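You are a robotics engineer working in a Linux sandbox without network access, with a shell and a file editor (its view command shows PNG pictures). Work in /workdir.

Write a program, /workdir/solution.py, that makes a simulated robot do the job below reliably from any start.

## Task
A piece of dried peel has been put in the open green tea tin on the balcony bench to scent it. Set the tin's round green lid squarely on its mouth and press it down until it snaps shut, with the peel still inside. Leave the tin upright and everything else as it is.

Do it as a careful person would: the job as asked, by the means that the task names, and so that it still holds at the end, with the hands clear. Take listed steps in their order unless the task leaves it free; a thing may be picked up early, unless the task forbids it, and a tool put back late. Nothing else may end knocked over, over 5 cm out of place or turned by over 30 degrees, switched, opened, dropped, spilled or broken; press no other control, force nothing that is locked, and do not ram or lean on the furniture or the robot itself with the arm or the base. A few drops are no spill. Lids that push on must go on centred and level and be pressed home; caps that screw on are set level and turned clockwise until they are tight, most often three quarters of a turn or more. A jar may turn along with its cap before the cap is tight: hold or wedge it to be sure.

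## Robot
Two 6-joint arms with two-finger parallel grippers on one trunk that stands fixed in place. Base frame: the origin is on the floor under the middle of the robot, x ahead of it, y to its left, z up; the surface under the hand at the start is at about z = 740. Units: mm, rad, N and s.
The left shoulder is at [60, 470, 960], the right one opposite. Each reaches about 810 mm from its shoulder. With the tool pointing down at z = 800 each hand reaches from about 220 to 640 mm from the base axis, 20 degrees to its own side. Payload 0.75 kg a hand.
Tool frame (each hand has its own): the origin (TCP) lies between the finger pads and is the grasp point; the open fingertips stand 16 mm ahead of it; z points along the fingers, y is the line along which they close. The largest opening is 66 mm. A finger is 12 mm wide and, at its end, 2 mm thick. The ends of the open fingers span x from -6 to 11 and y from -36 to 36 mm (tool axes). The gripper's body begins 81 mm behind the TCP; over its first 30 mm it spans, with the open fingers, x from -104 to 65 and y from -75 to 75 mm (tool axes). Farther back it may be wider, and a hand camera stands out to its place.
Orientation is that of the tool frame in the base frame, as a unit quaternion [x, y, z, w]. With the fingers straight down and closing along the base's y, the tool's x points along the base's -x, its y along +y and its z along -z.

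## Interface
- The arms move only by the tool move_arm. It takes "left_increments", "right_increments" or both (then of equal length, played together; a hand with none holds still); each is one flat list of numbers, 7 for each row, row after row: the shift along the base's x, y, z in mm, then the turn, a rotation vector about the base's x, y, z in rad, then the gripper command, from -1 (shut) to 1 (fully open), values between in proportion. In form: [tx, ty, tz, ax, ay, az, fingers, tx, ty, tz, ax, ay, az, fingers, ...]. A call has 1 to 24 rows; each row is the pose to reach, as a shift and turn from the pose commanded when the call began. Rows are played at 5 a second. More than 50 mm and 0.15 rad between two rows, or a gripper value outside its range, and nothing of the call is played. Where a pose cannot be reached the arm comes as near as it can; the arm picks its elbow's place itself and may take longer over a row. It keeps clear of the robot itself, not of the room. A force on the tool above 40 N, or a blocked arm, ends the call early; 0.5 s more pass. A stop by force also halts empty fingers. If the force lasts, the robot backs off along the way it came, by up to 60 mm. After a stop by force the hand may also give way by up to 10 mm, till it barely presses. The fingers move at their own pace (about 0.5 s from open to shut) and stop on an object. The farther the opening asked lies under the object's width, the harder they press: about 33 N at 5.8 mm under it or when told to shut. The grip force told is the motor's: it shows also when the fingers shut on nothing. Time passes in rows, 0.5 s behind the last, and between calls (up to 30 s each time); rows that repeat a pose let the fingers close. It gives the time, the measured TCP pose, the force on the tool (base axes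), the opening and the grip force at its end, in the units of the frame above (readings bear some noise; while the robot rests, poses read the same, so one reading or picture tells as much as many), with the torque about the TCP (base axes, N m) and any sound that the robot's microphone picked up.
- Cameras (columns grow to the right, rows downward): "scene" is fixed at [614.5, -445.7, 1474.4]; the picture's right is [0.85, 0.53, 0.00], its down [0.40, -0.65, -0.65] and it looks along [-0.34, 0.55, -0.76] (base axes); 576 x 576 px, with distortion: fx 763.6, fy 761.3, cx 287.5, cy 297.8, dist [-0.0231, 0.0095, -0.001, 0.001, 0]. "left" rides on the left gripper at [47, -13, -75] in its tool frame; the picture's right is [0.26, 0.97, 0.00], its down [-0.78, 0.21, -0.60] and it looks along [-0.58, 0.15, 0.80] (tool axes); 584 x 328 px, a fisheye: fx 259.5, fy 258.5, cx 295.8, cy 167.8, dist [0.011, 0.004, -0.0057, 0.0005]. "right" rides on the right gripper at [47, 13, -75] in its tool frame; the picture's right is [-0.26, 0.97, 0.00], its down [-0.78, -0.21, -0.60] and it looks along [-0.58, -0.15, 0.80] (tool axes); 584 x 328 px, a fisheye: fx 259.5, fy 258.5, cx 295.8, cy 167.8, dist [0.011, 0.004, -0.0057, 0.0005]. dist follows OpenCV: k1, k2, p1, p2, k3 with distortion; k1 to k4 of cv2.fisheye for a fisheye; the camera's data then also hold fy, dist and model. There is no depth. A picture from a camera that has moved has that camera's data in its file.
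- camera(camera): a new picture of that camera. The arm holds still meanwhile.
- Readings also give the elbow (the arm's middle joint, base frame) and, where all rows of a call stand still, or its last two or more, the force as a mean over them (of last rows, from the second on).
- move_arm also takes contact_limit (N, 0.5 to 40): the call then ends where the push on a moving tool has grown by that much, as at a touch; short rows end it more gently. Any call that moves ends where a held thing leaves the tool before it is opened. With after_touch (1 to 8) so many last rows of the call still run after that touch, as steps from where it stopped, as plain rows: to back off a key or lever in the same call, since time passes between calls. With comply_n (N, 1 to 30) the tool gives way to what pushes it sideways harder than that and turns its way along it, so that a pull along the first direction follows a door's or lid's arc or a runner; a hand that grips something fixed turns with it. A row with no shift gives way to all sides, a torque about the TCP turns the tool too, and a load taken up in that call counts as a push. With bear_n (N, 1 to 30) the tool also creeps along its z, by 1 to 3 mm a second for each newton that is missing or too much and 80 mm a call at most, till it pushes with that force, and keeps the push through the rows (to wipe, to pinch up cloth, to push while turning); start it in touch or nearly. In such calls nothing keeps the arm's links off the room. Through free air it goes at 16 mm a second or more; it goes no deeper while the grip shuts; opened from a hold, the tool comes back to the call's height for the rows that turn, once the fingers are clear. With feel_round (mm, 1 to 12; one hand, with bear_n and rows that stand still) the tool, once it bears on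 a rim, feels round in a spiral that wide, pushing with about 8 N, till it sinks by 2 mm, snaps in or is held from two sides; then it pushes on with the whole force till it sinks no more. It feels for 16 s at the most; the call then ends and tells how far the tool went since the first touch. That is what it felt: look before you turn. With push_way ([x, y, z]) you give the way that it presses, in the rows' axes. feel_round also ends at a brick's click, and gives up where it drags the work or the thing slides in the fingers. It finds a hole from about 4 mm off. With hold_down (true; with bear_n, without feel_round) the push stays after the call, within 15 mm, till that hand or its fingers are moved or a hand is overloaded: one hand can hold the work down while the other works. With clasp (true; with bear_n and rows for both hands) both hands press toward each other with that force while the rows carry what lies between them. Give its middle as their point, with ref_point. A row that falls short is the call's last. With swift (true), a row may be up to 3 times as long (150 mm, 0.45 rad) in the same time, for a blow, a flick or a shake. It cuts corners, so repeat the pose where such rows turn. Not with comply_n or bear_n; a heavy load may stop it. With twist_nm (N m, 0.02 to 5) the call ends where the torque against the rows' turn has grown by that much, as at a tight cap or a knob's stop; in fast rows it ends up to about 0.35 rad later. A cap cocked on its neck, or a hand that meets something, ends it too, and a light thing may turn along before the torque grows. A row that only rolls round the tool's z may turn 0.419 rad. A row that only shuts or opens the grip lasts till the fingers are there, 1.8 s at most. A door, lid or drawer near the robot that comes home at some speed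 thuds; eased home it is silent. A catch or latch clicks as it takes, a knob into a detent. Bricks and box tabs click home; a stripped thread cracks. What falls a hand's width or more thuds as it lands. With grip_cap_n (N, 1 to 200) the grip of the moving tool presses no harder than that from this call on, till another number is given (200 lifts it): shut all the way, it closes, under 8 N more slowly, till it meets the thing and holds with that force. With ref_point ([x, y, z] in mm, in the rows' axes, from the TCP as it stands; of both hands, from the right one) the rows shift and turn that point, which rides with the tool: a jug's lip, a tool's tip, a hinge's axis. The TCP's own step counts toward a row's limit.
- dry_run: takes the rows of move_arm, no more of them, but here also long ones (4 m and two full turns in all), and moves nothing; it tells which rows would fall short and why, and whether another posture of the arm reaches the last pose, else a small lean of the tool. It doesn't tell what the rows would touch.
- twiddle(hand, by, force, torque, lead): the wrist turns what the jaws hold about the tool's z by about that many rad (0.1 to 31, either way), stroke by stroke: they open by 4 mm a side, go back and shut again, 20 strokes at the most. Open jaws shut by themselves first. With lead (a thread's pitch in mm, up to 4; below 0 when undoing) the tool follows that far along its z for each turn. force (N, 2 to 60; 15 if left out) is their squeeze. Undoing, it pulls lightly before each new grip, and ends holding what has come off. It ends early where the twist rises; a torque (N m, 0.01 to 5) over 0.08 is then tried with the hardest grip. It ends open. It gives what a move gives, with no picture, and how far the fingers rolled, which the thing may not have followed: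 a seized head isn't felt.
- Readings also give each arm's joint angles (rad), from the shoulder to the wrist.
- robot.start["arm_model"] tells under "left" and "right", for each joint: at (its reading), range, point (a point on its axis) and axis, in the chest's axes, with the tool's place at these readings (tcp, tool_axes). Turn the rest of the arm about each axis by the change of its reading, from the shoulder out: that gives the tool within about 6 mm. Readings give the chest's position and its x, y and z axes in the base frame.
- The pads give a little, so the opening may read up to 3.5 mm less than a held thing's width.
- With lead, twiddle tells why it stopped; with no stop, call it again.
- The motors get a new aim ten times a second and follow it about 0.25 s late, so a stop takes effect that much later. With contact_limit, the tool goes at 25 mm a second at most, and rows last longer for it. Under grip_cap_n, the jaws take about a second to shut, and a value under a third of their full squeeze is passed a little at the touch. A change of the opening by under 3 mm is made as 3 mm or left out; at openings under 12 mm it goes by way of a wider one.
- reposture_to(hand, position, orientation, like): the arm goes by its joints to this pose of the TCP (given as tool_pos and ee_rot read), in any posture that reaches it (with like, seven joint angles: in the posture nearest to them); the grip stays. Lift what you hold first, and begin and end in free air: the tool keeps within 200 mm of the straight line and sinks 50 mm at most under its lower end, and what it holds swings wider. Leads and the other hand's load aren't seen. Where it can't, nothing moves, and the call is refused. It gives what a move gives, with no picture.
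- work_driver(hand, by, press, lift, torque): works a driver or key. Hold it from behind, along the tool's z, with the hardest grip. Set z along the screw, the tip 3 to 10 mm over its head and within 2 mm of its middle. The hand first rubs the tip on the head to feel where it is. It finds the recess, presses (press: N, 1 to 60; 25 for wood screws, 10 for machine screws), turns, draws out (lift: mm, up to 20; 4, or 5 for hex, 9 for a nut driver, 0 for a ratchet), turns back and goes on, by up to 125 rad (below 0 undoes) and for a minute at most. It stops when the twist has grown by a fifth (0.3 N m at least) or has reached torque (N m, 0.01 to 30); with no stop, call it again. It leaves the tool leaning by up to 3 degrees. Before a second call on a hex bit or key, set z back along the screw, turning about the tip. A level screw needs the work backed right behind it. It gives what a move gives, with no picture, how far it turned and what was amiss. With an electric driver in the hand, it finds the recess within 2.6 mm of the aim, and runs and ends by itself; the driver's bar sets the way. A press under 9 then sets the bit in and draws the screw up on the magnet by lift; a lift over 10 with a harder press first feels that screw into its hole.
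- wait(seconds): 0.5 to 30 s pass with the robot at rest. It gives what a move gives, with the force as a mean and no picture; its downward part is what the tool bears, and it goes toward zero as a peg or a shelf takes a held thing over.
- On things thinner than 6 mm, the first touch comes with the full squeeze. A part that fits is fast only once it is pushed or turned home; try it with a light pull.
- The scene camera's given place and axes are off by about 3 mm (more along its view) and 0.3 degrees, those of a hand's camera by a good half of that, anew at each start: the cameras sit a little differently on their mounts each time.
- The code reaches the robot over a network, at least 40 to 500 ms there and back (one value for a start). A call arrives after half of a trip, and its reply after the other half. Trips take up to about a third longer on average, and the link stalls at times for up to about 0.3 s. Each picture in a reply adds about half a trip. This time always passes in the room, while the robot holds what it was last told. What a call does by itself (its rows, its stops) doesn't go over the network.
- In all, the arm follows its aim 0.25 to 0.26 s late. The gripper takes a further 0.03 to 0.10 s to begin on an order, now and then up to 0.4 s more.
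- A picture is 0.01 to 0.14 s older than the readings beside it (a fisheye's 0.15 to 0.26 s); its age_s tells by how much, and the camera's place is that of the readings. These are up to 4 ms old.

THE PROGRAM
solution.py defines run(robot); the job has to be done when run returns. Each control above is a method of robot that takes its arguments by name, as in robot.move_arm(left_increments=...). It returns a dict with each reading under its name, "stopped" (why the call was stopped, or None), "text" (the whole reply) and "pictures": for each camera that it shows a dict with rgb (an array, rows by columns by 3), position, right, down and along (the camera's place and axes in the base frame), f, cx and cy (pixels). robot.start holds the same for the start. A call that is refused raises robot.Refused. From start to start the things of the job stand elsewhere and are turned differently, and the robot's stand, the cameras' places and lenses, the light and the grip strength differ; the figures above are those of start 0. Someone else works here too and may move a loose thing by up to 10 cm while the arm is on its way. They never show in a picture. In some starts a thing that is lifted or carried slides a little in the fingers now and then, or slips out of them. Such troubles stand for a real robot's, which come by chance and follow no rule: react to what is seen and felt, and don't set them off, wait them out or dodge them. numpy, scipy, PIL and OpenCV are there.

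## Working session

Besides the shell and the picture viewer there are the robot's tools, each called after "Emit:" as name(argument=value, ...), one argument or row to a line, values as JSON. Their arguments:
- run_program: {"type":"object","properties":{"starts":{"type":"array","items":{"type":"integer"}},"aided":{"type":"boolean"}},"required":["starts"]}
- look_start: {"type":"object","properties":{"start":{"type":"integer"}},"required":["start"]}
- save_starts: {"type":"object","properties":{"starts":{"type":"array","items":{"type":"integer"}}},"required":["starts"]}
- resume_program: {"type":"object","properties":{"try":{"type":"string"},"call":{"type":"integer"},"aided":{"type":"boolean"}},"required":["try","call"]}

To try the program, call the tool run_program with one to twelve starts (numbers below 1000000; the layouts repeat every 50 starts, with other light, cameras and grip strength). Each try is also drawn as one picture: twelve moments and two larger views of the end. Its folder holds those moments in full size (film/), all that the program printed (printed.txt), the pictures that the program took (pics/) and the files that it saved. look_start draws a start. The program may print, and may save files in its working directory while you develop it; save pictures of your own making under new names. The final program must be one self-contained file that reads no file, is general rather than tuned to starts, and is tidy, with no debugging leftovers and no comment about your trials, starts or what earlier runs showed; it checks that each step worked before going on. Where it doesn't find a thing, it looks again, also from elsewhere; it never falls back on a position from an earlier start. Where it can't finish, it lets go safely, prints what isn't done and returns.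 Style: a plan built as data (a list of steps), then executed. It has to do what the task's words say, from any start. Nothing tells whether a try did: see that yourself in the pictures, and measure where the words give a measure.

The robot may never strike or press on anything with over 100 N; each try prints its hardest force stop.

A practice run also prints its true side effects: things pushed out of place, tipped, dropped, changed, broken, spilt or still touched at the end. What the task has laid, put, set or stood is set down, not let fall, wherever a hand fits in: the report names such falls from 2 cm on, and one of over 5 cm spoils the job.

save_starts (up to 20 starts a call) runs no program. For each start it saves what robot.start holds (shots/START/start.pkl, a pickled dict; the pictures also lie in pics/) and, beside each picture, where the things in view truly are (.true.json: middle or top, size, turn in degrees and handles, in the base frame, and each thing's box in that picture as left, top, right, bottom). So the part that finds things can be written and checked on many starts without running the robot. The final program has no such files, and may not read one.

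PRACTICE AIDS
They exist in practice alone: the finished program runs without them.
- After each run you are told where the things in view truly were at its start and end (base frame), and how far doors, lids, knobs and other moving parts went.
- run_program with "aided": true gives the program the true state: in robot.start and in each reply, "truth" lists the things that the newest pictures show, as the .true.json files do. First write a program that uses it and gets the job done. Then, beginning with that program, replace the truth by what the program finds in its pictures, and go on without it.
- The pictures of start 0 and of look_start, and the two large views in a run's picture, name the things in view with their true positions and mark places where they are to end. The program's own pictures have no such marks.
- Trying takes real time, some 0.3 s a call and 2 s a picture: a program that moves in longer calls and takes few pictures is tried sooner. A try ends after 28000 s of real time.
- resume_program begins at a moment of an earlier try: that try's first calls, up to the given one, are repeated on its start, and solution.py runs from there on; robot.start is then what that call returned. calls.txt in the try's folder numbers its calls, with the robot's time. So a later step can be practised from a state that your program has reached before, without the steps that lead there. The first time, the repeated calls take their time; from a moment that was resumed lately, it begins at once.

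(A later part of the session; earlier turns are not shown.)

Emit:
run_program(
  starts=[123456,271828,314159,404041,500012,577215,618033,707106,777777,866025,902320,999983],
)

```text
start 123456: the program ran to its end; ended at 156 s after 90 calls; force stops 0; side effects: none; picture: runs/025_start123456/film.png
truly, at the start (base frame, mm): green tea tin middle [480.0, -75.0, 803.0], turned 90.0 degrees; iron heat dial middle [380.0, 345.0, 819.0], turned to 0.0 degrees (shut 0.0, open 270.0); lid middle [460.0, 30.0, 777.0], turned 90.0 degrees; laundry soap middle [460.0, 30.0, 756.0], turned 90.0 degrees; iron middle [380.0, 330.0, 816.0], turned 90.0 degrees; dried peel middle [480.0, -75.0, 749.0], turned 90.0 degrees; clothes peg middle [300.0, -355.0, 745.0], turned 120.0 degrees; spring onion pot middle [680.0, 170.0, 919.0], turned 90.0 degrees; iron cord middle [609.0, 341.0, 772.0]; clothes peg middle [554.0, -315.0, 749.0], turned 89.0 degrees; clothes peg middle [579.0, -320.0, 749.0], turned 90.0 degrees
truly, at the end (base frame, mm): green tea tin middle [480.0, -75.0, 803.0], turned 90.0 degrees; lid middle [480.0, -75.0, 866.0], turned 74.0 degrees; iron heat dial middle [380.0, 345.0, 819.0], turned to 0.0 degrees (shut 0.0, open 270.0); laundry soap middle [458.0, 29.0, 756.0], turned 91.0 degrees; iron middle [380.0, 330.0, 816.0], turned 90.0 degrees; clothes peg middle [300.0, -355.0, 745.0], turned 120.0 degrees; clothes peg middle [554.0, -315.0, 749.0], turned 89.0 degrees; clothes peg middle [579.0, -320.0, 749.0], turned 90.0 degrees; clothes peg middle [605.0, -322.0, 749.0], turned 91.0 degrees; clothes peg middle [554.0, -386.0, 749.0], turned 91.0 degrees; clothes peg middle [630.0, -316.0, 749.0], turned 90.0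 degrees; clothes peg middle [579.0, -388.0, 749.0], turned 92.0 degrees; spring onion pot middle [680.0, 170.0, 919.0], turned 90.0 degrees; peg basket middle [600.0, -385.0, 765.0], turned 90.0 degrees; clothes peg middle [605.0, -394.0, 749.0], turned 88.0 degrees; iron cord middle [609.0, 341.0, 772.0]
truly, parts that move: iron heat dial turns from 0 (shut) to 270 (open) degrees: 0 at the start, 0 to 0 on the way, 0 at the end
The lid is snapped shut on the tin.

start 271828: the program ran to its end; ended at 127 s after 87 calls; force stops 0; side effects: none; picture: runs/025_start271828/film.png
truly, at the start (base frame, mm): green tea tin middle [480.0, -141.0, 803.0], turned 90.0 degrees; lid middle [460.0, 80.0, 777.0], turned 90.0 degrees; laundry soap middle [460.0, 80.0, 756.0], turned 90.0 degrees; iron heat dial middle [380.0, 395.0, 819.0], turned to 0.0 degrees (shut 0.0, open 270.0); dried peel middle [480.0, -141.0, 749.0], turned 90.0 degrees; clothes peg middle [300.0, -421.0, 745.0], turned 120.0 degrees; iron middle [380.0, 380.0, 816.0], turned 90.0 degrees; clothes peg middle [529.0, -395.0, 749.0], turned 89.0 degrees; spring onion pot middle [680.0, 220.0, 919.0], turned 90.0 degrees; clothes peg middle [554.0, -381.0, 749.0], turned 89.0 degrees; mill water cup middle [410.0, -520.0, 783.0], turned 90.0 degrees; clothes peg middle [579.0, -386.0, 749.0], turned 90.0 degrees; soaked bean cup middle [300.0, -540.0, 783.0], turned 90.0 degrees
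truly, at the end (base frame, mm): green tea tin middle [480.0, -141.0, 803.0], turned 90.0 degrees; lid middle [480.0, -141.0, 866.0], turned 65.0 degrees; laundry soap middle [459.0, 80.0, 756.0], turned 90.0 degrees; clothes peg middle [300.0, -421.0, 745.0], turned 120.0 degrees; clothes peg middle [554.0, -381.0, 749.0], turned 89.0 degrees; clothes peg middle [579.0, -386.0, 749.0], turned 90.0 degrees; clothes peg middle [605.0, -388.0, 749.0], turned 91.0 degrees; iron heat dial middle [380.0, 395.0, 819.0], turned to 0.0 degrees (shut 0.0, open 270.0); clothes peg middle [554.0, -452.0, 749.0], turned 91.0 degrees; clothes peg middle [630.0, -382.0, 749.0], turned 90.0 degrees; clothes peg middle [580.0, -453.0, 749.0], turned 92.0 degrees; soaked bean cup middle [300.0, -540.0, 783.0], turned 90.0 degrees; spring onion pot middle [680.0, 220.0, 919.0], turned 90.0 degrees; peg basket middle [600.0, -451.0, 765.0], turned 90.0 degrees; iron middle [380.0, 380.0, 816.0], turned 90.0 degrees; clothes peg middle [605.0, -460.0, 749.0], turned 88.0 degrees
truly, parts that move: iron heat dial turns from 0 (shut) to 270 (open) degrees: 0 at the start, 0 to 0 on the way, 0 at the end
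The lid is snapped shut on the tin.

start 314159: the program ran to its end; ended at 130 s after 82 calls; force stops 0; side effects: none; picture: runs/025_start314159/film.png
truly, at the start (base frame, mm): green tea tin middle [442.0, -70.0, 803.0], turned 90.0 degrees; lid middle [460.0, 80.0, 777.0], turned 90.0 degrees; dried peel middle [442.0, -70.0, 749.0], turned 90.0 degrees; laundry soap middle [460.0, 80.0, 756.0], turned 90.0 degrees; iron heat dial middle [380.0, 395.0, 819.0], turned to 0.0 degrees (shut 0.0, open 270.0); clothes peg middle [262.0, -350.0, 745.0], turned 120.0 degrees; clothes peg middle [491.0, -324.0, 749.0], turned 89.0 degrees; clothes peg middle [516.0, -310.0, 749.0], turned 89.0 degrees; iron middle [380.0, 380.0, 816.0], turned 90.0 degrees; clothes peg middle [541.0, -315.0, 749.0], turned 90.0 degrees; clothes peg middle [490.0, -392.0, 749.0], turned 90.0 degrees; clothes peg middle [567.0, -317.0, 749.0], turned 91.0 degrees; clothes peg middle [516.0, -381.0, 749.0], turned 91.0 degrees; clothes peg middle [592.0, -311.0, 749.0], turned 90.0 degrees; clothes peg middle [541.0, -383.0, 749.0], turned 92.0 degrees; peg basket middle [562.0, -380.0, 765.0], turned 90.0 degrees
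truly, at the end (base frame, mm): green tea tin middle [442.0, -70.0, 803.0], turned 90.0 degrees; lid middle [442.0, -70.0, 866.0], turned 68.0 degrees; laundry soap middle [459.0, 80.0, 756.0], turned 91.0 degrees; clothes peg middle [491.0, -324.0, 749.0], turned 89.0 degrees; clothes peg middle [262.0, -350.0, 745.0], turned 120.0 degrees; clothes peg middle [516.0, -310.0, 749.0], turned 89.0 degrees; clothes peg middle [541.0, -315.0, 749.0], turned 90.0 degrees; iron middle [380.0, 380.0, 816.0], turned 90.0 degrees; clothes peg middle [567.0, -317.0, 749.0], turned 91.0 degrees; clothes peg middle [490.0, -392.0, 749.0], turned 90.0 degrees; clothes peg middle [516.0, -381.0, 749.0], turned 91.0 degrees; clothes peg middle [592.0, -311.0, 749.0], turned 90.0 degrees; clothes peg middle [541.0, -383.0, 749.0], turned 92.0 degrees; peg basket middle [562.0, -380.0, 765.0], turned 90.0 degrees; clothes peg middle [567.0, -389.0, 749.0], turned 88.0 degrees; clothes peg middle [593.0, -383.0, 749.0], turned 92.0 degrees
truly, parts that move: iron heat dial turns from 0 (shut) to 270 (open) degrees: 0 at the start, 0 to 0 on the way, 0 at the end
The lid is snapped shut on the tin.

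start 404041: the program ran to its end; ended at 166 s after 90 calls; force stops 0; side effects: none; picture: runs/025_start404041/film.png
truly, at the start (base frame, mm): green tea tin middle [530.0, -127.0, 803.0], turned 90.0 degrees; lid middle [510.0, 80.0, 777.0], turned 90.0 degrees; laundry soap middle [510.0, 80.0, 756.0], turned 90.0 degrees; iron heat dial middle [430.0, 395.0, 819.0], turned to 0.0 degrees (shut 0.0, open 270.0); iron middle [430.0, 380.0, 816.0], turned 90.0 degrees; spring onion pot middle [730.0, 220.0, 919.0], turned 90.0 degrees
truly, at the end (base frame, mm): green tea tin middle [529.0, -128.0, 803.0], turned 91.0 degrees; lid middle [529.0, -128.0, 866.0], turned 62.0 degrees; laundry soap middle [507.0, 80.0, 756.0], turned 90.0 degrees; clothes peg middle [350.0, -407.0, 745.0], turned 120.0 degrees; clothes peg middle [604.0, -367.0, 749.0], turned 89.0 degrees; clothes peg middle [629.0, -372.0, 749.0], turned 90.0 degrees; clothes peg middle [655.0, -374.0, 749.0], turned 91.0 degrees; clothes peg middle [604.0, -438.0, 749.0], turned 91.0 degrees; mill water cup middle [460.0, -520.0, 783.0], turned 90.0 degrees; clothes peg middle [680.0, -368.0, 749.0], turned 90.0 degrees; clothes peg middle [629.0, -440.0, 749.0], turned 92.0 degrees; peg basket middle [650.0, -437.0, 765.0], turned 90.0 degrees; soaked bean cup middle [350.0, -540.0, 783.0], turned 90.0 degrees; clothes peg middle [655.0, -446.0, 749.0], turned 88.0 degrees; clothes peg middle [681.0, -440.0, 749.0], turned 92.0 degrees; iron middle [430.0, 380.0, 816.0], turned 90.0 degrees
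truly, parts that move: iron heat dial turns from 0 (shut) to 270 (open) degrees: 0 at the start, 0 to 0 on the way, 0 at the end
The lid is snapped shut on the tin.

start 500012: the program ran to its end; ended at 195 s after 109 calls; force stops 0; side effects: none; picture: runs/025_start500012/film.png
truly, at the start (base frame, mm): green tea tin middle [480.0, -137.0, 803.0], turned 90.0 degrees; lid middle [460.0, 80.0, 777.0], turned 90.0 degrees; laundry soap middle [460.0, 80.0, 756.0], turned 90.0 degrees; iron heat dial middle [380.0, 395.0, 819.0], turned to 0.0 degrees (shut 0.0, open 270.0); dried peel middle [480.0, -137.0, 749.0], turned 90.0 degrees; iron middle [380.0, 380.0, 816.0], turned 90.0 degrees; clothes peg middle [300.0, -417.0, 745.0], turned 120.0 degrees; spring onion pot middle [680.0, 220.0, 919.0], turned 90.0 degrees; clothes peg middle [554.0, -377.0, 749.0], turned 89.0 degrees
truly, at the end (base frame, mm): green tea tin middle [480.0, -138.0, 803.0], turned 91.0 degrees; lid middle [480.0, -138.0, 866.0], turned 64.0 degrees; laundry soap middle [459.0, 80.0, 756.0], turned 90.0 degrees; clothes peg middle [300.0, -417.0, 745.0], turned 120.0 degrees; clothes peg middle [554.0, -377.0, 749.0], turned 89.0 degrees; clothes peg middle [579.0, -382.0, 749.0], turned 90.0 degrees; clothes peg middle [605.0, -384.0, 749.0], turned 91.0 degrees; clothes peg middle [554.0, -448.0, 749.0], turned 91.0 degrees; clothes peg middle [630.0, -378.0, 749.0], turned 90.0 degrees; clothes peg middle [579.0, -450.0, 749.0], turned 92.0 degrees; soaked bean cup middle [300.0, -540.0, 783.0], turned 90.0 degrees; iron heat dial middle [380.0, 395.0, 819.0], turned to 0.0 degrees (shut 0.0, open 270.0); peg basket middle [600.0, -447.0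, 765.0], turned 90.0 degrees; clothes peg middle [605.0, -456.0, 749.0], turned 88.0 degrees; clothes peg middle [631.0, -450.0, 749.0], turned 92.0 degrees; iron middle [380.0, 380.0, 816.0], turned 90.0 degrees
truly, parts that move: iron heat dial turns from 0 (shut) to 270 (open) degrees: 0 at the start, 0 to 0 on the way, 0 at the end
The lid is snapped shut on the tin.

start 577215: the program ran to its end; ended at 148 s after 101 calls; force stops 0; side effects: none; picture: runs/025_start577215/film.png
truly, at the start (base frame, mm): green tea tin middle [480.0, -168.0, 803.0], turned 90.0 degrees; lid middle [460.0, 80.0, 777.0], turned 90.0 degrees; laundry soap middle [460.0, 80.0, 756.0], turned 90.0 degrees; dried peel middle [480.0, -168.0, 749.0], turned 90.0 degrees; iron heat dial middle [380.0, 395.0, 819.0], turned to 0.0 degrees (shut 0.0, open 270.0); clothes peg middle [300.0, -448.0, 745.0], turned 120.0 degrees; clothes peg middle [529.0, -422.0, 749.0], turned 89.0 degrees; mill water cup middle [410.0, -520.0, 783.0], turned 90.0 degrees; clothes peg middle [554.0, -408.0, 749.0], turned 89.0 degrees; iron middle [380.0, 380.0, 816.0], turned 90.0 degrees; spring onion pot middle [680.0, 220.0, 919.0], turned 90.0 degrees; clothes peg middle [579.0, -413.0, 749.0], turned 90.0 degrees; soaked bean cup middle [300.0, -540.0, 783.0], turned 90.0 degrees; clothes peg middle [528.0, -490.0, 749.0], turned 90.0 degrees; clothes peg middle [605.0, -415.0, 749.0], turned 91.0 degrees; clothes peg middle [554.0, -479.0, 749.0], turned 91.0 degrees
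truly, at the end (base frame, mm): green tea tin middle [480.0, -168.0, 803.0], turned 89.0 degrees; lid middle [480.0, -168.0, 866.0], turned 74.0 degrees; laundry soap middle [459.0, 80.0, 756.0], turned 90.0 degrees; clothes peg middle [300.0, -448.0, 745.0], turned 120.0 degrees; clothes peg middle [554.0, -408.0, 749.0], turned 89.0 degrees; mill water cup middle [410.0, -520.0, 783.0], turned 90.0 degrees; clothes peg middle [579.0, -413.0, 749.0], turned 90.0 degrees; soaked bean cup middle [300.0, -540.0, 783.0], turned 90.0 degrees; clothes peg middle [605.0, -415.0, 749.0], turned 91.0 degrees; clothes peg middle [554.0, -479.0, 749.0], turned 91.0 degrees; clothes peg middle [630.0, -409.0, 749.0], turned 90.0 degrees; clothes peg middle [579.0, -481.0, 749.0], turned 92.0 degrees; peg basket middle [600.0, -478.0, 765.0], turned 90.0 degrees; iron heat dial middle [380.0, 395.0, 819.0], turned to 0.0 degrees (shut 0.0, open 270.0); clothes peg middle [605.0, -487.0, 749.0], turned 88.0 degrees; spring onion pot middle [680.0, 220.0, 919.0], turned 90.0 degrees
truly, parts that move: iron heat dial turns from 0 (shut) to 270 (open) degrees: 0 at the start, 0 to 0 on the way, 0 at the end
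The lid is snapped shut on the tin.

start 618033: the program ran to its end; ended at 177 s after 123 calls; force stops 0; side effects: none; picture: runs/025_start618033/film.png
truly, at the start (base frame, mm): green tea tin middle [480.0, -100.0, 803.0], turned 90.0 degrees; clothes peg middle [300.0, -380.0, 745.0], turned 120.0 degrees; lid middle [460.0, 80.0, 777.0], turned 90.0 degrees; clothes peg middle [529.0, -354.0, 749.0], turned 89.0 degrees; clothes peg middle [554.0, -340.0, 749.0], turned 89.0 degrees; laundry soap middle [460.0, 80.0, 756.0], turned 90.0 degrees; clothes peg middle [579.0, -345.0, 749.0], turned 90.0 degrees; clothes peg middle [528.0, -422.0, 749.0], turned 90.0 degrees; clothes peg middle [554.0, -411.0, 749.0], turned 91.0 degrees; mill water cup middle [410.0, -520.0, 783.0], turned 90.0 degrees; clothes peg middle [605.0, -347.0, 749.0], turned 91.0 degrees; clothes peg middle [579.0, -413.0, 749.0], turned 92.0 degrees; clothes peg middle [630.0, -341.0, 749.0], turned 90.0 degrees; peg basket middle [600.0, -410.0, 765.0], turned 90.0 degrees; iron heat dial middle [380.0, 395.0, 819.0], turned to 0.0 degrees (shut 0.0, open 270.0); soaked bean cup middle [300.0, -540.0, 783.0], turned 90.0 degrees
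truly, at the end (base frame, mm): green tea tin middle [481.0, -102.0, 803.0], turned 90.0 degrees; lid middle [481.0, -102.0, 866.0], turned 64.0 degrees; laundry soap middle [459.0, 80.0, 756.0], turned 89.0 degrees; clothes peg middle [529.0, -354.0, 749.0], turned 89.0 degrees; clothes peg middle [300.0, -380.0, 745.0], turned 120.0 degrees; clothes peg middle [554.0, -340.0, 749.0], turned 89.0 degrees; clothes peg middle [579.0, -345.0, 749.0], turned 90.0 degrees; clothes peg middle [605.0, -347.0, 749.0], turned 91.0 degrees; clothes peg middle [554.0, -411.0, 749.0], turned 91.0 degrees; clothes peg middle [630.0, -341.0, 749.0], turned 90.0 degrees; iron middle [380.0, 380.0, 816.0], turned 90.0 degrees; clothes peg middle [579.0, -413.0, 749.0], turned 92.0 degrees; peg basket middle [600.0, -410.0, 765.0], turned 90.0 degrees; mill water cup middle [410.0, -520.0, 783.0], turned 90.0 degrees; clothes peg middle [605.0, -419.0, 749.0], turned 88.0 degrees; spring onion pot middle [680.0, 220.0, 919.0], turned 90.0 degrees
truly, parts that move: iron heat dial turns from 0 (shut) to 270 (open) degrees: 0 at the start, 0 to 0 on the way, 0 at the end
The lid is snapped shut on the tin.

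start 707106: the program ran to its end; ended at 133 s after 91 calls; force stops 0; side effects: none; picture: runs/025_start707106/film.png
truly, at the start (base frame, mm): green tea tin middle [480.0, -75.0, 803.0], turned 90.0 degrees; lid middle [460.0, 30.0, 777.0], turned 90.0 degrees; laundry soap middle [460.0, 30.0, 756.0], turned 90.0 degrees; iron heat dial middle [380.0, 345.0, 819.0], turned to 0.0 degrees (shut 0.0, open 270.0); dried peel middle [480.0, -75.0, 749.0], turned 90.0 degrees; clothes peg middle [300.0, -355.0, 745.0], turned 120.0 degrees; iron middle [380.0, 330.0, 816.0], turned 90.0 degrees; clothes peg middle [554.0, -315.0, 749.0], turned 89.0 degrees; spring onion pot middle [680.0, 170.0, 919.0], turned 90.0 degrees; clothes peg middle [579.0, -320.0, 749.0], turned 90.0 degrees; iron cord middle [609.0, 341.0, 772.0]; clothes peg middle [554.0, -386.0, 749.0], turned 91.0 degrees; clothes peg middle [605.0, -322.0, 749.0], turned 91.0 degrees
truly, at the end (base frame, mm): green tea tin middle [479.0, -75.0, 803.0], turned 90.0 degrees; lid middle [479.0, -75.0, 866.0], turned 73.0 degrees; iron heat dial middle [380.0, 345.0, 819.0], turned to 0.0 degrees (shut 0.0, open 270.0); laundry soap middle [459.0, 30.0, 756.0], turned 91.0 degrees; iron middle [380.0, 330.0, 816.0], turned 90.0 degrees; clothes peg middle [300.0, -355.0, 745.0], turned 120.0 degrees; clothes peg middle [554.0, -315.0, 749.0], turned 89.0 degrees; clothes peg middle [579.0, -320.0, 749.0], turned 90.0 degrees; clothes peg middle [605.0, -322.0, 749.0], turned 91.0 degrees; clothes peg middle [554.0, -386.0, 749.0], turned 91.0 degrees; clothes peg middle [630.0, -316.0, 749.0], turned 90.0 degrees; clothes peg middle [579.0, -388.0, 749.0], turned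 92.0 degrees; spring onion pot middle [680.0, 170.0, 919.0], turned 90.0 degrees; peg basket middle [600.0, -385.0, 765.0], turned 90.0 degrees; clothes peg middle [605.0, -394.0, 749.0], turned 88.0 degrees; iron cord middle [609.0, 341.0, 772.0]
truly, parts that move: iron heat dial turns from 0 (shut) to 270 (open) degrees: 0 at the start, 0 to 0 on the way, 0 at the end
The lid is snapped shut on the tin.

start 777777: the program ran to its end; ended at 129 s after 83 calls; force stops 0; side effects: none; picture: runs/025_start777777/film.png
truly, at the start (base frame, mm): green tea tin middle [480.0, -151.0, 803.0], turned 90.0 degrees; lid middle [460.0, 80.0, 777.0], turned 90.0 degrees; laundry soap middle [460.0, 80.0, 756.0], turned 90.0 degrees; iron heat dial middle [380.0, 395.0, 819.0], turned to 0.0 degrees (shut 0.0, open 270.0); dried peel middle [480.0, -151.0, 749.0], turned 90.0 degrees; iron middle [380.0, 380.0, 816.0], turned 90.0 degrees; clothes peg middle [300.0, -431.0, 745.0], turned 120.0 degrees; spring onion pot middle [680.0, 220.0, 919.0], turned 90.0 degrees; clothes peg middle [529.0, -405.0, 749.0], turned 89.0 degrees; clothes peg middle [554.0, -391.0, 749.0], turned 89.0 degrees; mill water cup middle [410.0, -520.0, 783.0], turned 90.0 degrees; clothes peg middle [579.0, -396.0, 749.0], turned 90.0 degrees; soaked bean cup middle [300.0, -540.0, 783.0], turned 90.0 degrees; clothes peg middle [605.0, -398.0, 749.0], turned 91.0 degrees; clothes peg middle [554.0, -462.0, 749.0], turned 91.0 degrees
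truly, at the end (base frame, mm): green tea tin middle [480.0, -151.0, 803.0], turned 90.0 degrees; lid middle [480.0, -151.0, 866.0], turned 62.0 degrees; laundry soap middle [459.0, 80.0, 756.0], turned 90.0 degrees; clothes peg middle [300.0, -431.0, 745.0], turned 120.0 degrees; clothes peg middle [554.0, -391.0, 749.0], turned 89.0 degrees; clothes peg middle [579.0, -396.0, 749.0], turned 90.0 degrees; mill water cup middle [410.0, -520.0, 783.0], turned 90.0 degrees; clothes peg middle [605.0, -398.0, 749.0], turned 91.0 degrees; clothes peg middle [554.0, -462.0, 749.0], turned 91.0 degrees; clothes peg middle [630.0, -392.0, 749.0], turned 90.0 degrees; soaked bean cup middle [300.0, -540.0, 783.0], turned 90.0 degrees; clothes peg middle [579.0, -464.0, 749.0], turned 92.0 degrees; peg basket middle [600.0, -461.0, 765.0], turned 90.0 degrees; iron heat dial middle [380.0, 395.0, 819.0], turned to 0.0 degrees (shut 0.0, open 270.0); clothes peg middle [605.0, -470.0, 749.0], turned 88.0 degrees; clothes peg middle [631.0, -464.0, 749.0], turned 92.0 degrees
truly, parts that move: iron heat dial turns from 0 (shut) to 270 (open) degrees: 0 at the start, 0 to 0 on the way, 0 at the end
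The lid is snapped shut on the tin.

start 866025: the program ran to its end; ended at 129 s after 75 calls; force stops 0; side effects: none; picture: runs/025_start866025/film.png
truly, at the start (base frame, mm): green tea tin middle [480.0, -36.0, 803.0], turned 90.0 degrees; lid middle [460.0, 80.0, 777.0], turned 90.0 degrees; laundry soap middle [460.0, 80.0, 756.0], turned 90.0 degrees; dried peel middle [480.0, -36.0, 749.0], turned 90.0 degrees; iron heat dial middle [380.0, 395.0, 819.0], turned to 0.0 degrees (shut 0.0, open 270.0); iron middle [380.0, 380.0, 816.0], turned 90.0 degrees; clothes peg middle [300.0, -316.0, 745.0], turned 120.0 degrees; spring onion pot middle [680.0, 220.0, 919.0], turned 90.0 degrees; clothes peg middle [554.0, -276.0, 749.0], turned 89.0 degrees; clothes peg middle [579.0, -281.0, 749.0], turned 90.0 degrees
truly, at the end (base frame, mm): green tea tin middle [480.0, -36.0, 803.0], turned 90.0 degrees; lid middle [480.0, -36.0, 866.0], turned 72.0 degrees; laundry soap middle [458.0, 80.0, 756.0], turned 89.0 degrees; iron heat dial middle [380.0, 395.0, 819.0], turned to 0.0 degrees (shut 0.0, open 270.0); clothes peg middle [529.0, -290.0, 749.0], turned 89.0 degrees; clothes peg middle [300.0, -316.0, 745.0], turned 120.0 degrees; clothes peg middle [554.0, -276.0, 749.0], turned 89.0 degrees; iron middle [380.0, 380.0, 816.0], turned 90.0 degrees; clothes peg middle [579.0, -281.0, 749.0], turned 90.0 degrees; clothes peg middle [605.0, -283.0, 749.0], turned 91.0 degrees; clothes peg middle [528.0, -358.0, 749.0], turned 90.0 degrees; clothes peg middle [554.0, -347.0, 749.0], turned 91.0 degrees; clothes peg middle [630.0, -277.0, 749.0], turned 90.0 degrees; clothes peg middle [579.0, -349.0, 749.0], turned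 92.0 degrees; peg basket middle [600.0, -346.0, 765.0], turned 90.0 degrees; spring onion pot middle [680.0, 220.0, 919.0], turned 90.0 degrees
truly, parts that move: iron heat dial turns from 0 (shut) to 270 (open) degrees: 0 at the start, 0 to 0 on the way, 0 at the end
The lid is snapped shut on the tin.

start 902320: the program ran to its end; ended at 159 s after 97 calls; force stops 0; side effects: none; picture: runs/025_start902320/film.png
truly, at the start (base frame, mm): green tea tin middle [530.0, 23.0, 803.0], turned 90.0 degrees; clothes peg middle [350.0, -257.0, 745.0], turned 120.0 degrees; lid middle [510.0, 130.0, 777.0], turned 90.0 degrees; laundry soap middle [510.0, 130.0, 756.0], turned 90.0 degrees; dried peel middle [530.0, 23.0, 749.0], turned 90.0 degrees; iron heat dial middle [430.0, 445.0, 819.0], turned to 0.0 degrees (shut 0.0, open 270.0); clothes peg middle [604.0, -217.0, 749.0], turned 89.0 degrees; iron middle [430.0, 430.0, 816.0], turned 90.0 degrees; clothes peg middle [629.0, -222.0, 749.0], turned 90.0 degrees; clothes peg middle [604.0, -288.0, 749.0], turned 91.0 degrees; clothes peg middle [655.0, -224.0, 749.0], turned 91.0 degrees
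truly, at the end (base frame, mm): green tea tin middle [529.0, 24.0, 803.0], turned 90.0 degrees; lid middle [529.0, 24.0, 866.0], turned 66.0 degrees; laundry soap middle [507.0, 130.0, 756.0], turned 90.0 degrees; clothes peg middle [350.0, -257.0, 745.0], turned 120.0 degrees; clothes peg middle [604.0, -217.0, 749.0], turned 89.0 degrees; clothes peg middle [629.0, -222.0, 749.0], turned 90.0 degrees; clothes peg middle [604.0, -288.0, 749.0], turned 91.0 degrees; clothes peg middle [655.0, -224.0, 749.0], turned 91.0 degrees; iron heat dial middle [430.0, 445.0, 819.0], turned to 0.0 degrees (shut 0.0, open 270.0); clothes peg middle [630.0, -289.0, 749.0], turned 92.0 degrees; spring onion pot middle [730.0, 270.0, 919.0], turned 90.0 degrees; peg basket middle [650.0, -287.0, 765.0], turned 90.0 degrees; clothes peg middle [680.0, -218.0, 749.0], turned 90.0 degrees; clothes peg middle [655.0, -296.0, 749.0], turned 88.0 degrees; clothes peg middle [604.0, -359.0, 749.0], turned 89.0 degrees; iron middle [430.0, 430.0, 816.0], turned 90.0 degrees
truly, parts that move: iron heat dial turns from 0 (shut) to 270 (open) degrees: 0 at the start, 0 to 0 on the way, 0 at the end
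The lid is snapped shut on the tin.

start 999983: the program ran to its end; ended at 158 s after 97 calls; force stops 0; side effects: none; picture: runs/025_start999983/film.png
truly, at the start (base frame, mm): green tea tin middle [480.0, -100.0, 803.0], turned 90.0 degrees; lid middle [460.0, 80.0, 777.0], turned 90.0 degrees; laundry soap middle [460.0, 80.0, 756.0], turned 90.0 degrees; clothes peg middle [300.0, -380.0, 745.0], turned 120.0 degrees; dried peel middle [480.0, -100.0, 749.0], turned 90.0 degrees; clothes peg middle [529.0, -354.0, 749.0], turned 89.0 degrees; iron heat dial middle [380.0, 395.0, 819.0], turned to 0.0 degrees (shut 0.0, open 270.0); clothes peg middle [554.0, -340.0, 749.0], turned 89.0 degrees; clothes peg middle [579.0, -345.0, 749.0], turned 90.0 degrees; iron middle [380.0, 380.0, 816.0], turned 90.0 degrees; clothes peg middle [554.0, -411.0, 749.0], turned 91.0 degrees; mill water cup middle [410.0, -520.0, 783.0], turned 90.0 degrees; clothes peg middle [605.0, -347.0, 749.0], turned 91.0 degrees; clothes peg middle [579.0, -413.0, 749.0], turned 92.0 degrees; soaked bean cup middle [300.0, -540.0, 783.0], turned 90.0 degrees; clothes peg middle [630.0, -341.0, 749.0], turned 90.0 degrees
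truly, at the end (base frame, mm): green tea tin middle [478.0, -101.0, 803.0], turned 91.0 degrees; lid middle [478.0, -101.0, 866.0], turned 85.0 degrees; laundry soap middle [458.0, 80.0, 756.0], turned 89.0 degrees; clothes peg middle [300.0, -380.0, 745.0], turned 120.0 degrees; clothes peg middle [529.0, -354.0, 749.0], turned 89.0 degrees; clothes peg middle [554.0, -340.0, 749.0], turned 89.0 degrees; clothes peg middle [579.0, -345.0, 749.0], turned 90.0 degrees; clothes peg middle [605.0, -347.0, 749.0], turned 91.0 degrees; clothes peg middle [554.0, -411.0, 749.0], turned 91.0 degrees; iron middle [380.0, 380.0, 816.0], turned 90.0 degrees; clothes peg middle [630.0, -341.0, 749.0], turned 90.0 degrees; clothes peg middle [579.0, -413.0, 749.0], turned 92.0 degrees; peg basket middle [600.0, -410.0, 765.0], turned 90.0 degrees; spring onion pot middle [680.0, 220.0, 919.0], turned 90.0 degrees; clothes peg middle [605.0, -419.0, 749.0], turned 88.0 degrees; clothes peg middle [631.0, -413.0, 749.0], turned 92.0 degrees
truly, parts that move: iron heat dial turns from 0 (shut) to 270 (open) degrees: 0 at the start, 0 to 0 on the way, 0 at the end
The lid is snapped shut on the tin.
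```

```bash
cd /workdir && cmp solution.py runs/025_start999983/solution.py && echo "same file as tested"; grep -n -E "open\(|pickle|truth|np\.load|imread|imwrite" solution.py || echo "no file access, no truth"; cat runs/024_*/printed.txt runs/025_*/printed.txt | sort | uniq -c
```

```text
same file as tested
no file access, no truth
     22 The lid is snapped shut on the tin.
```

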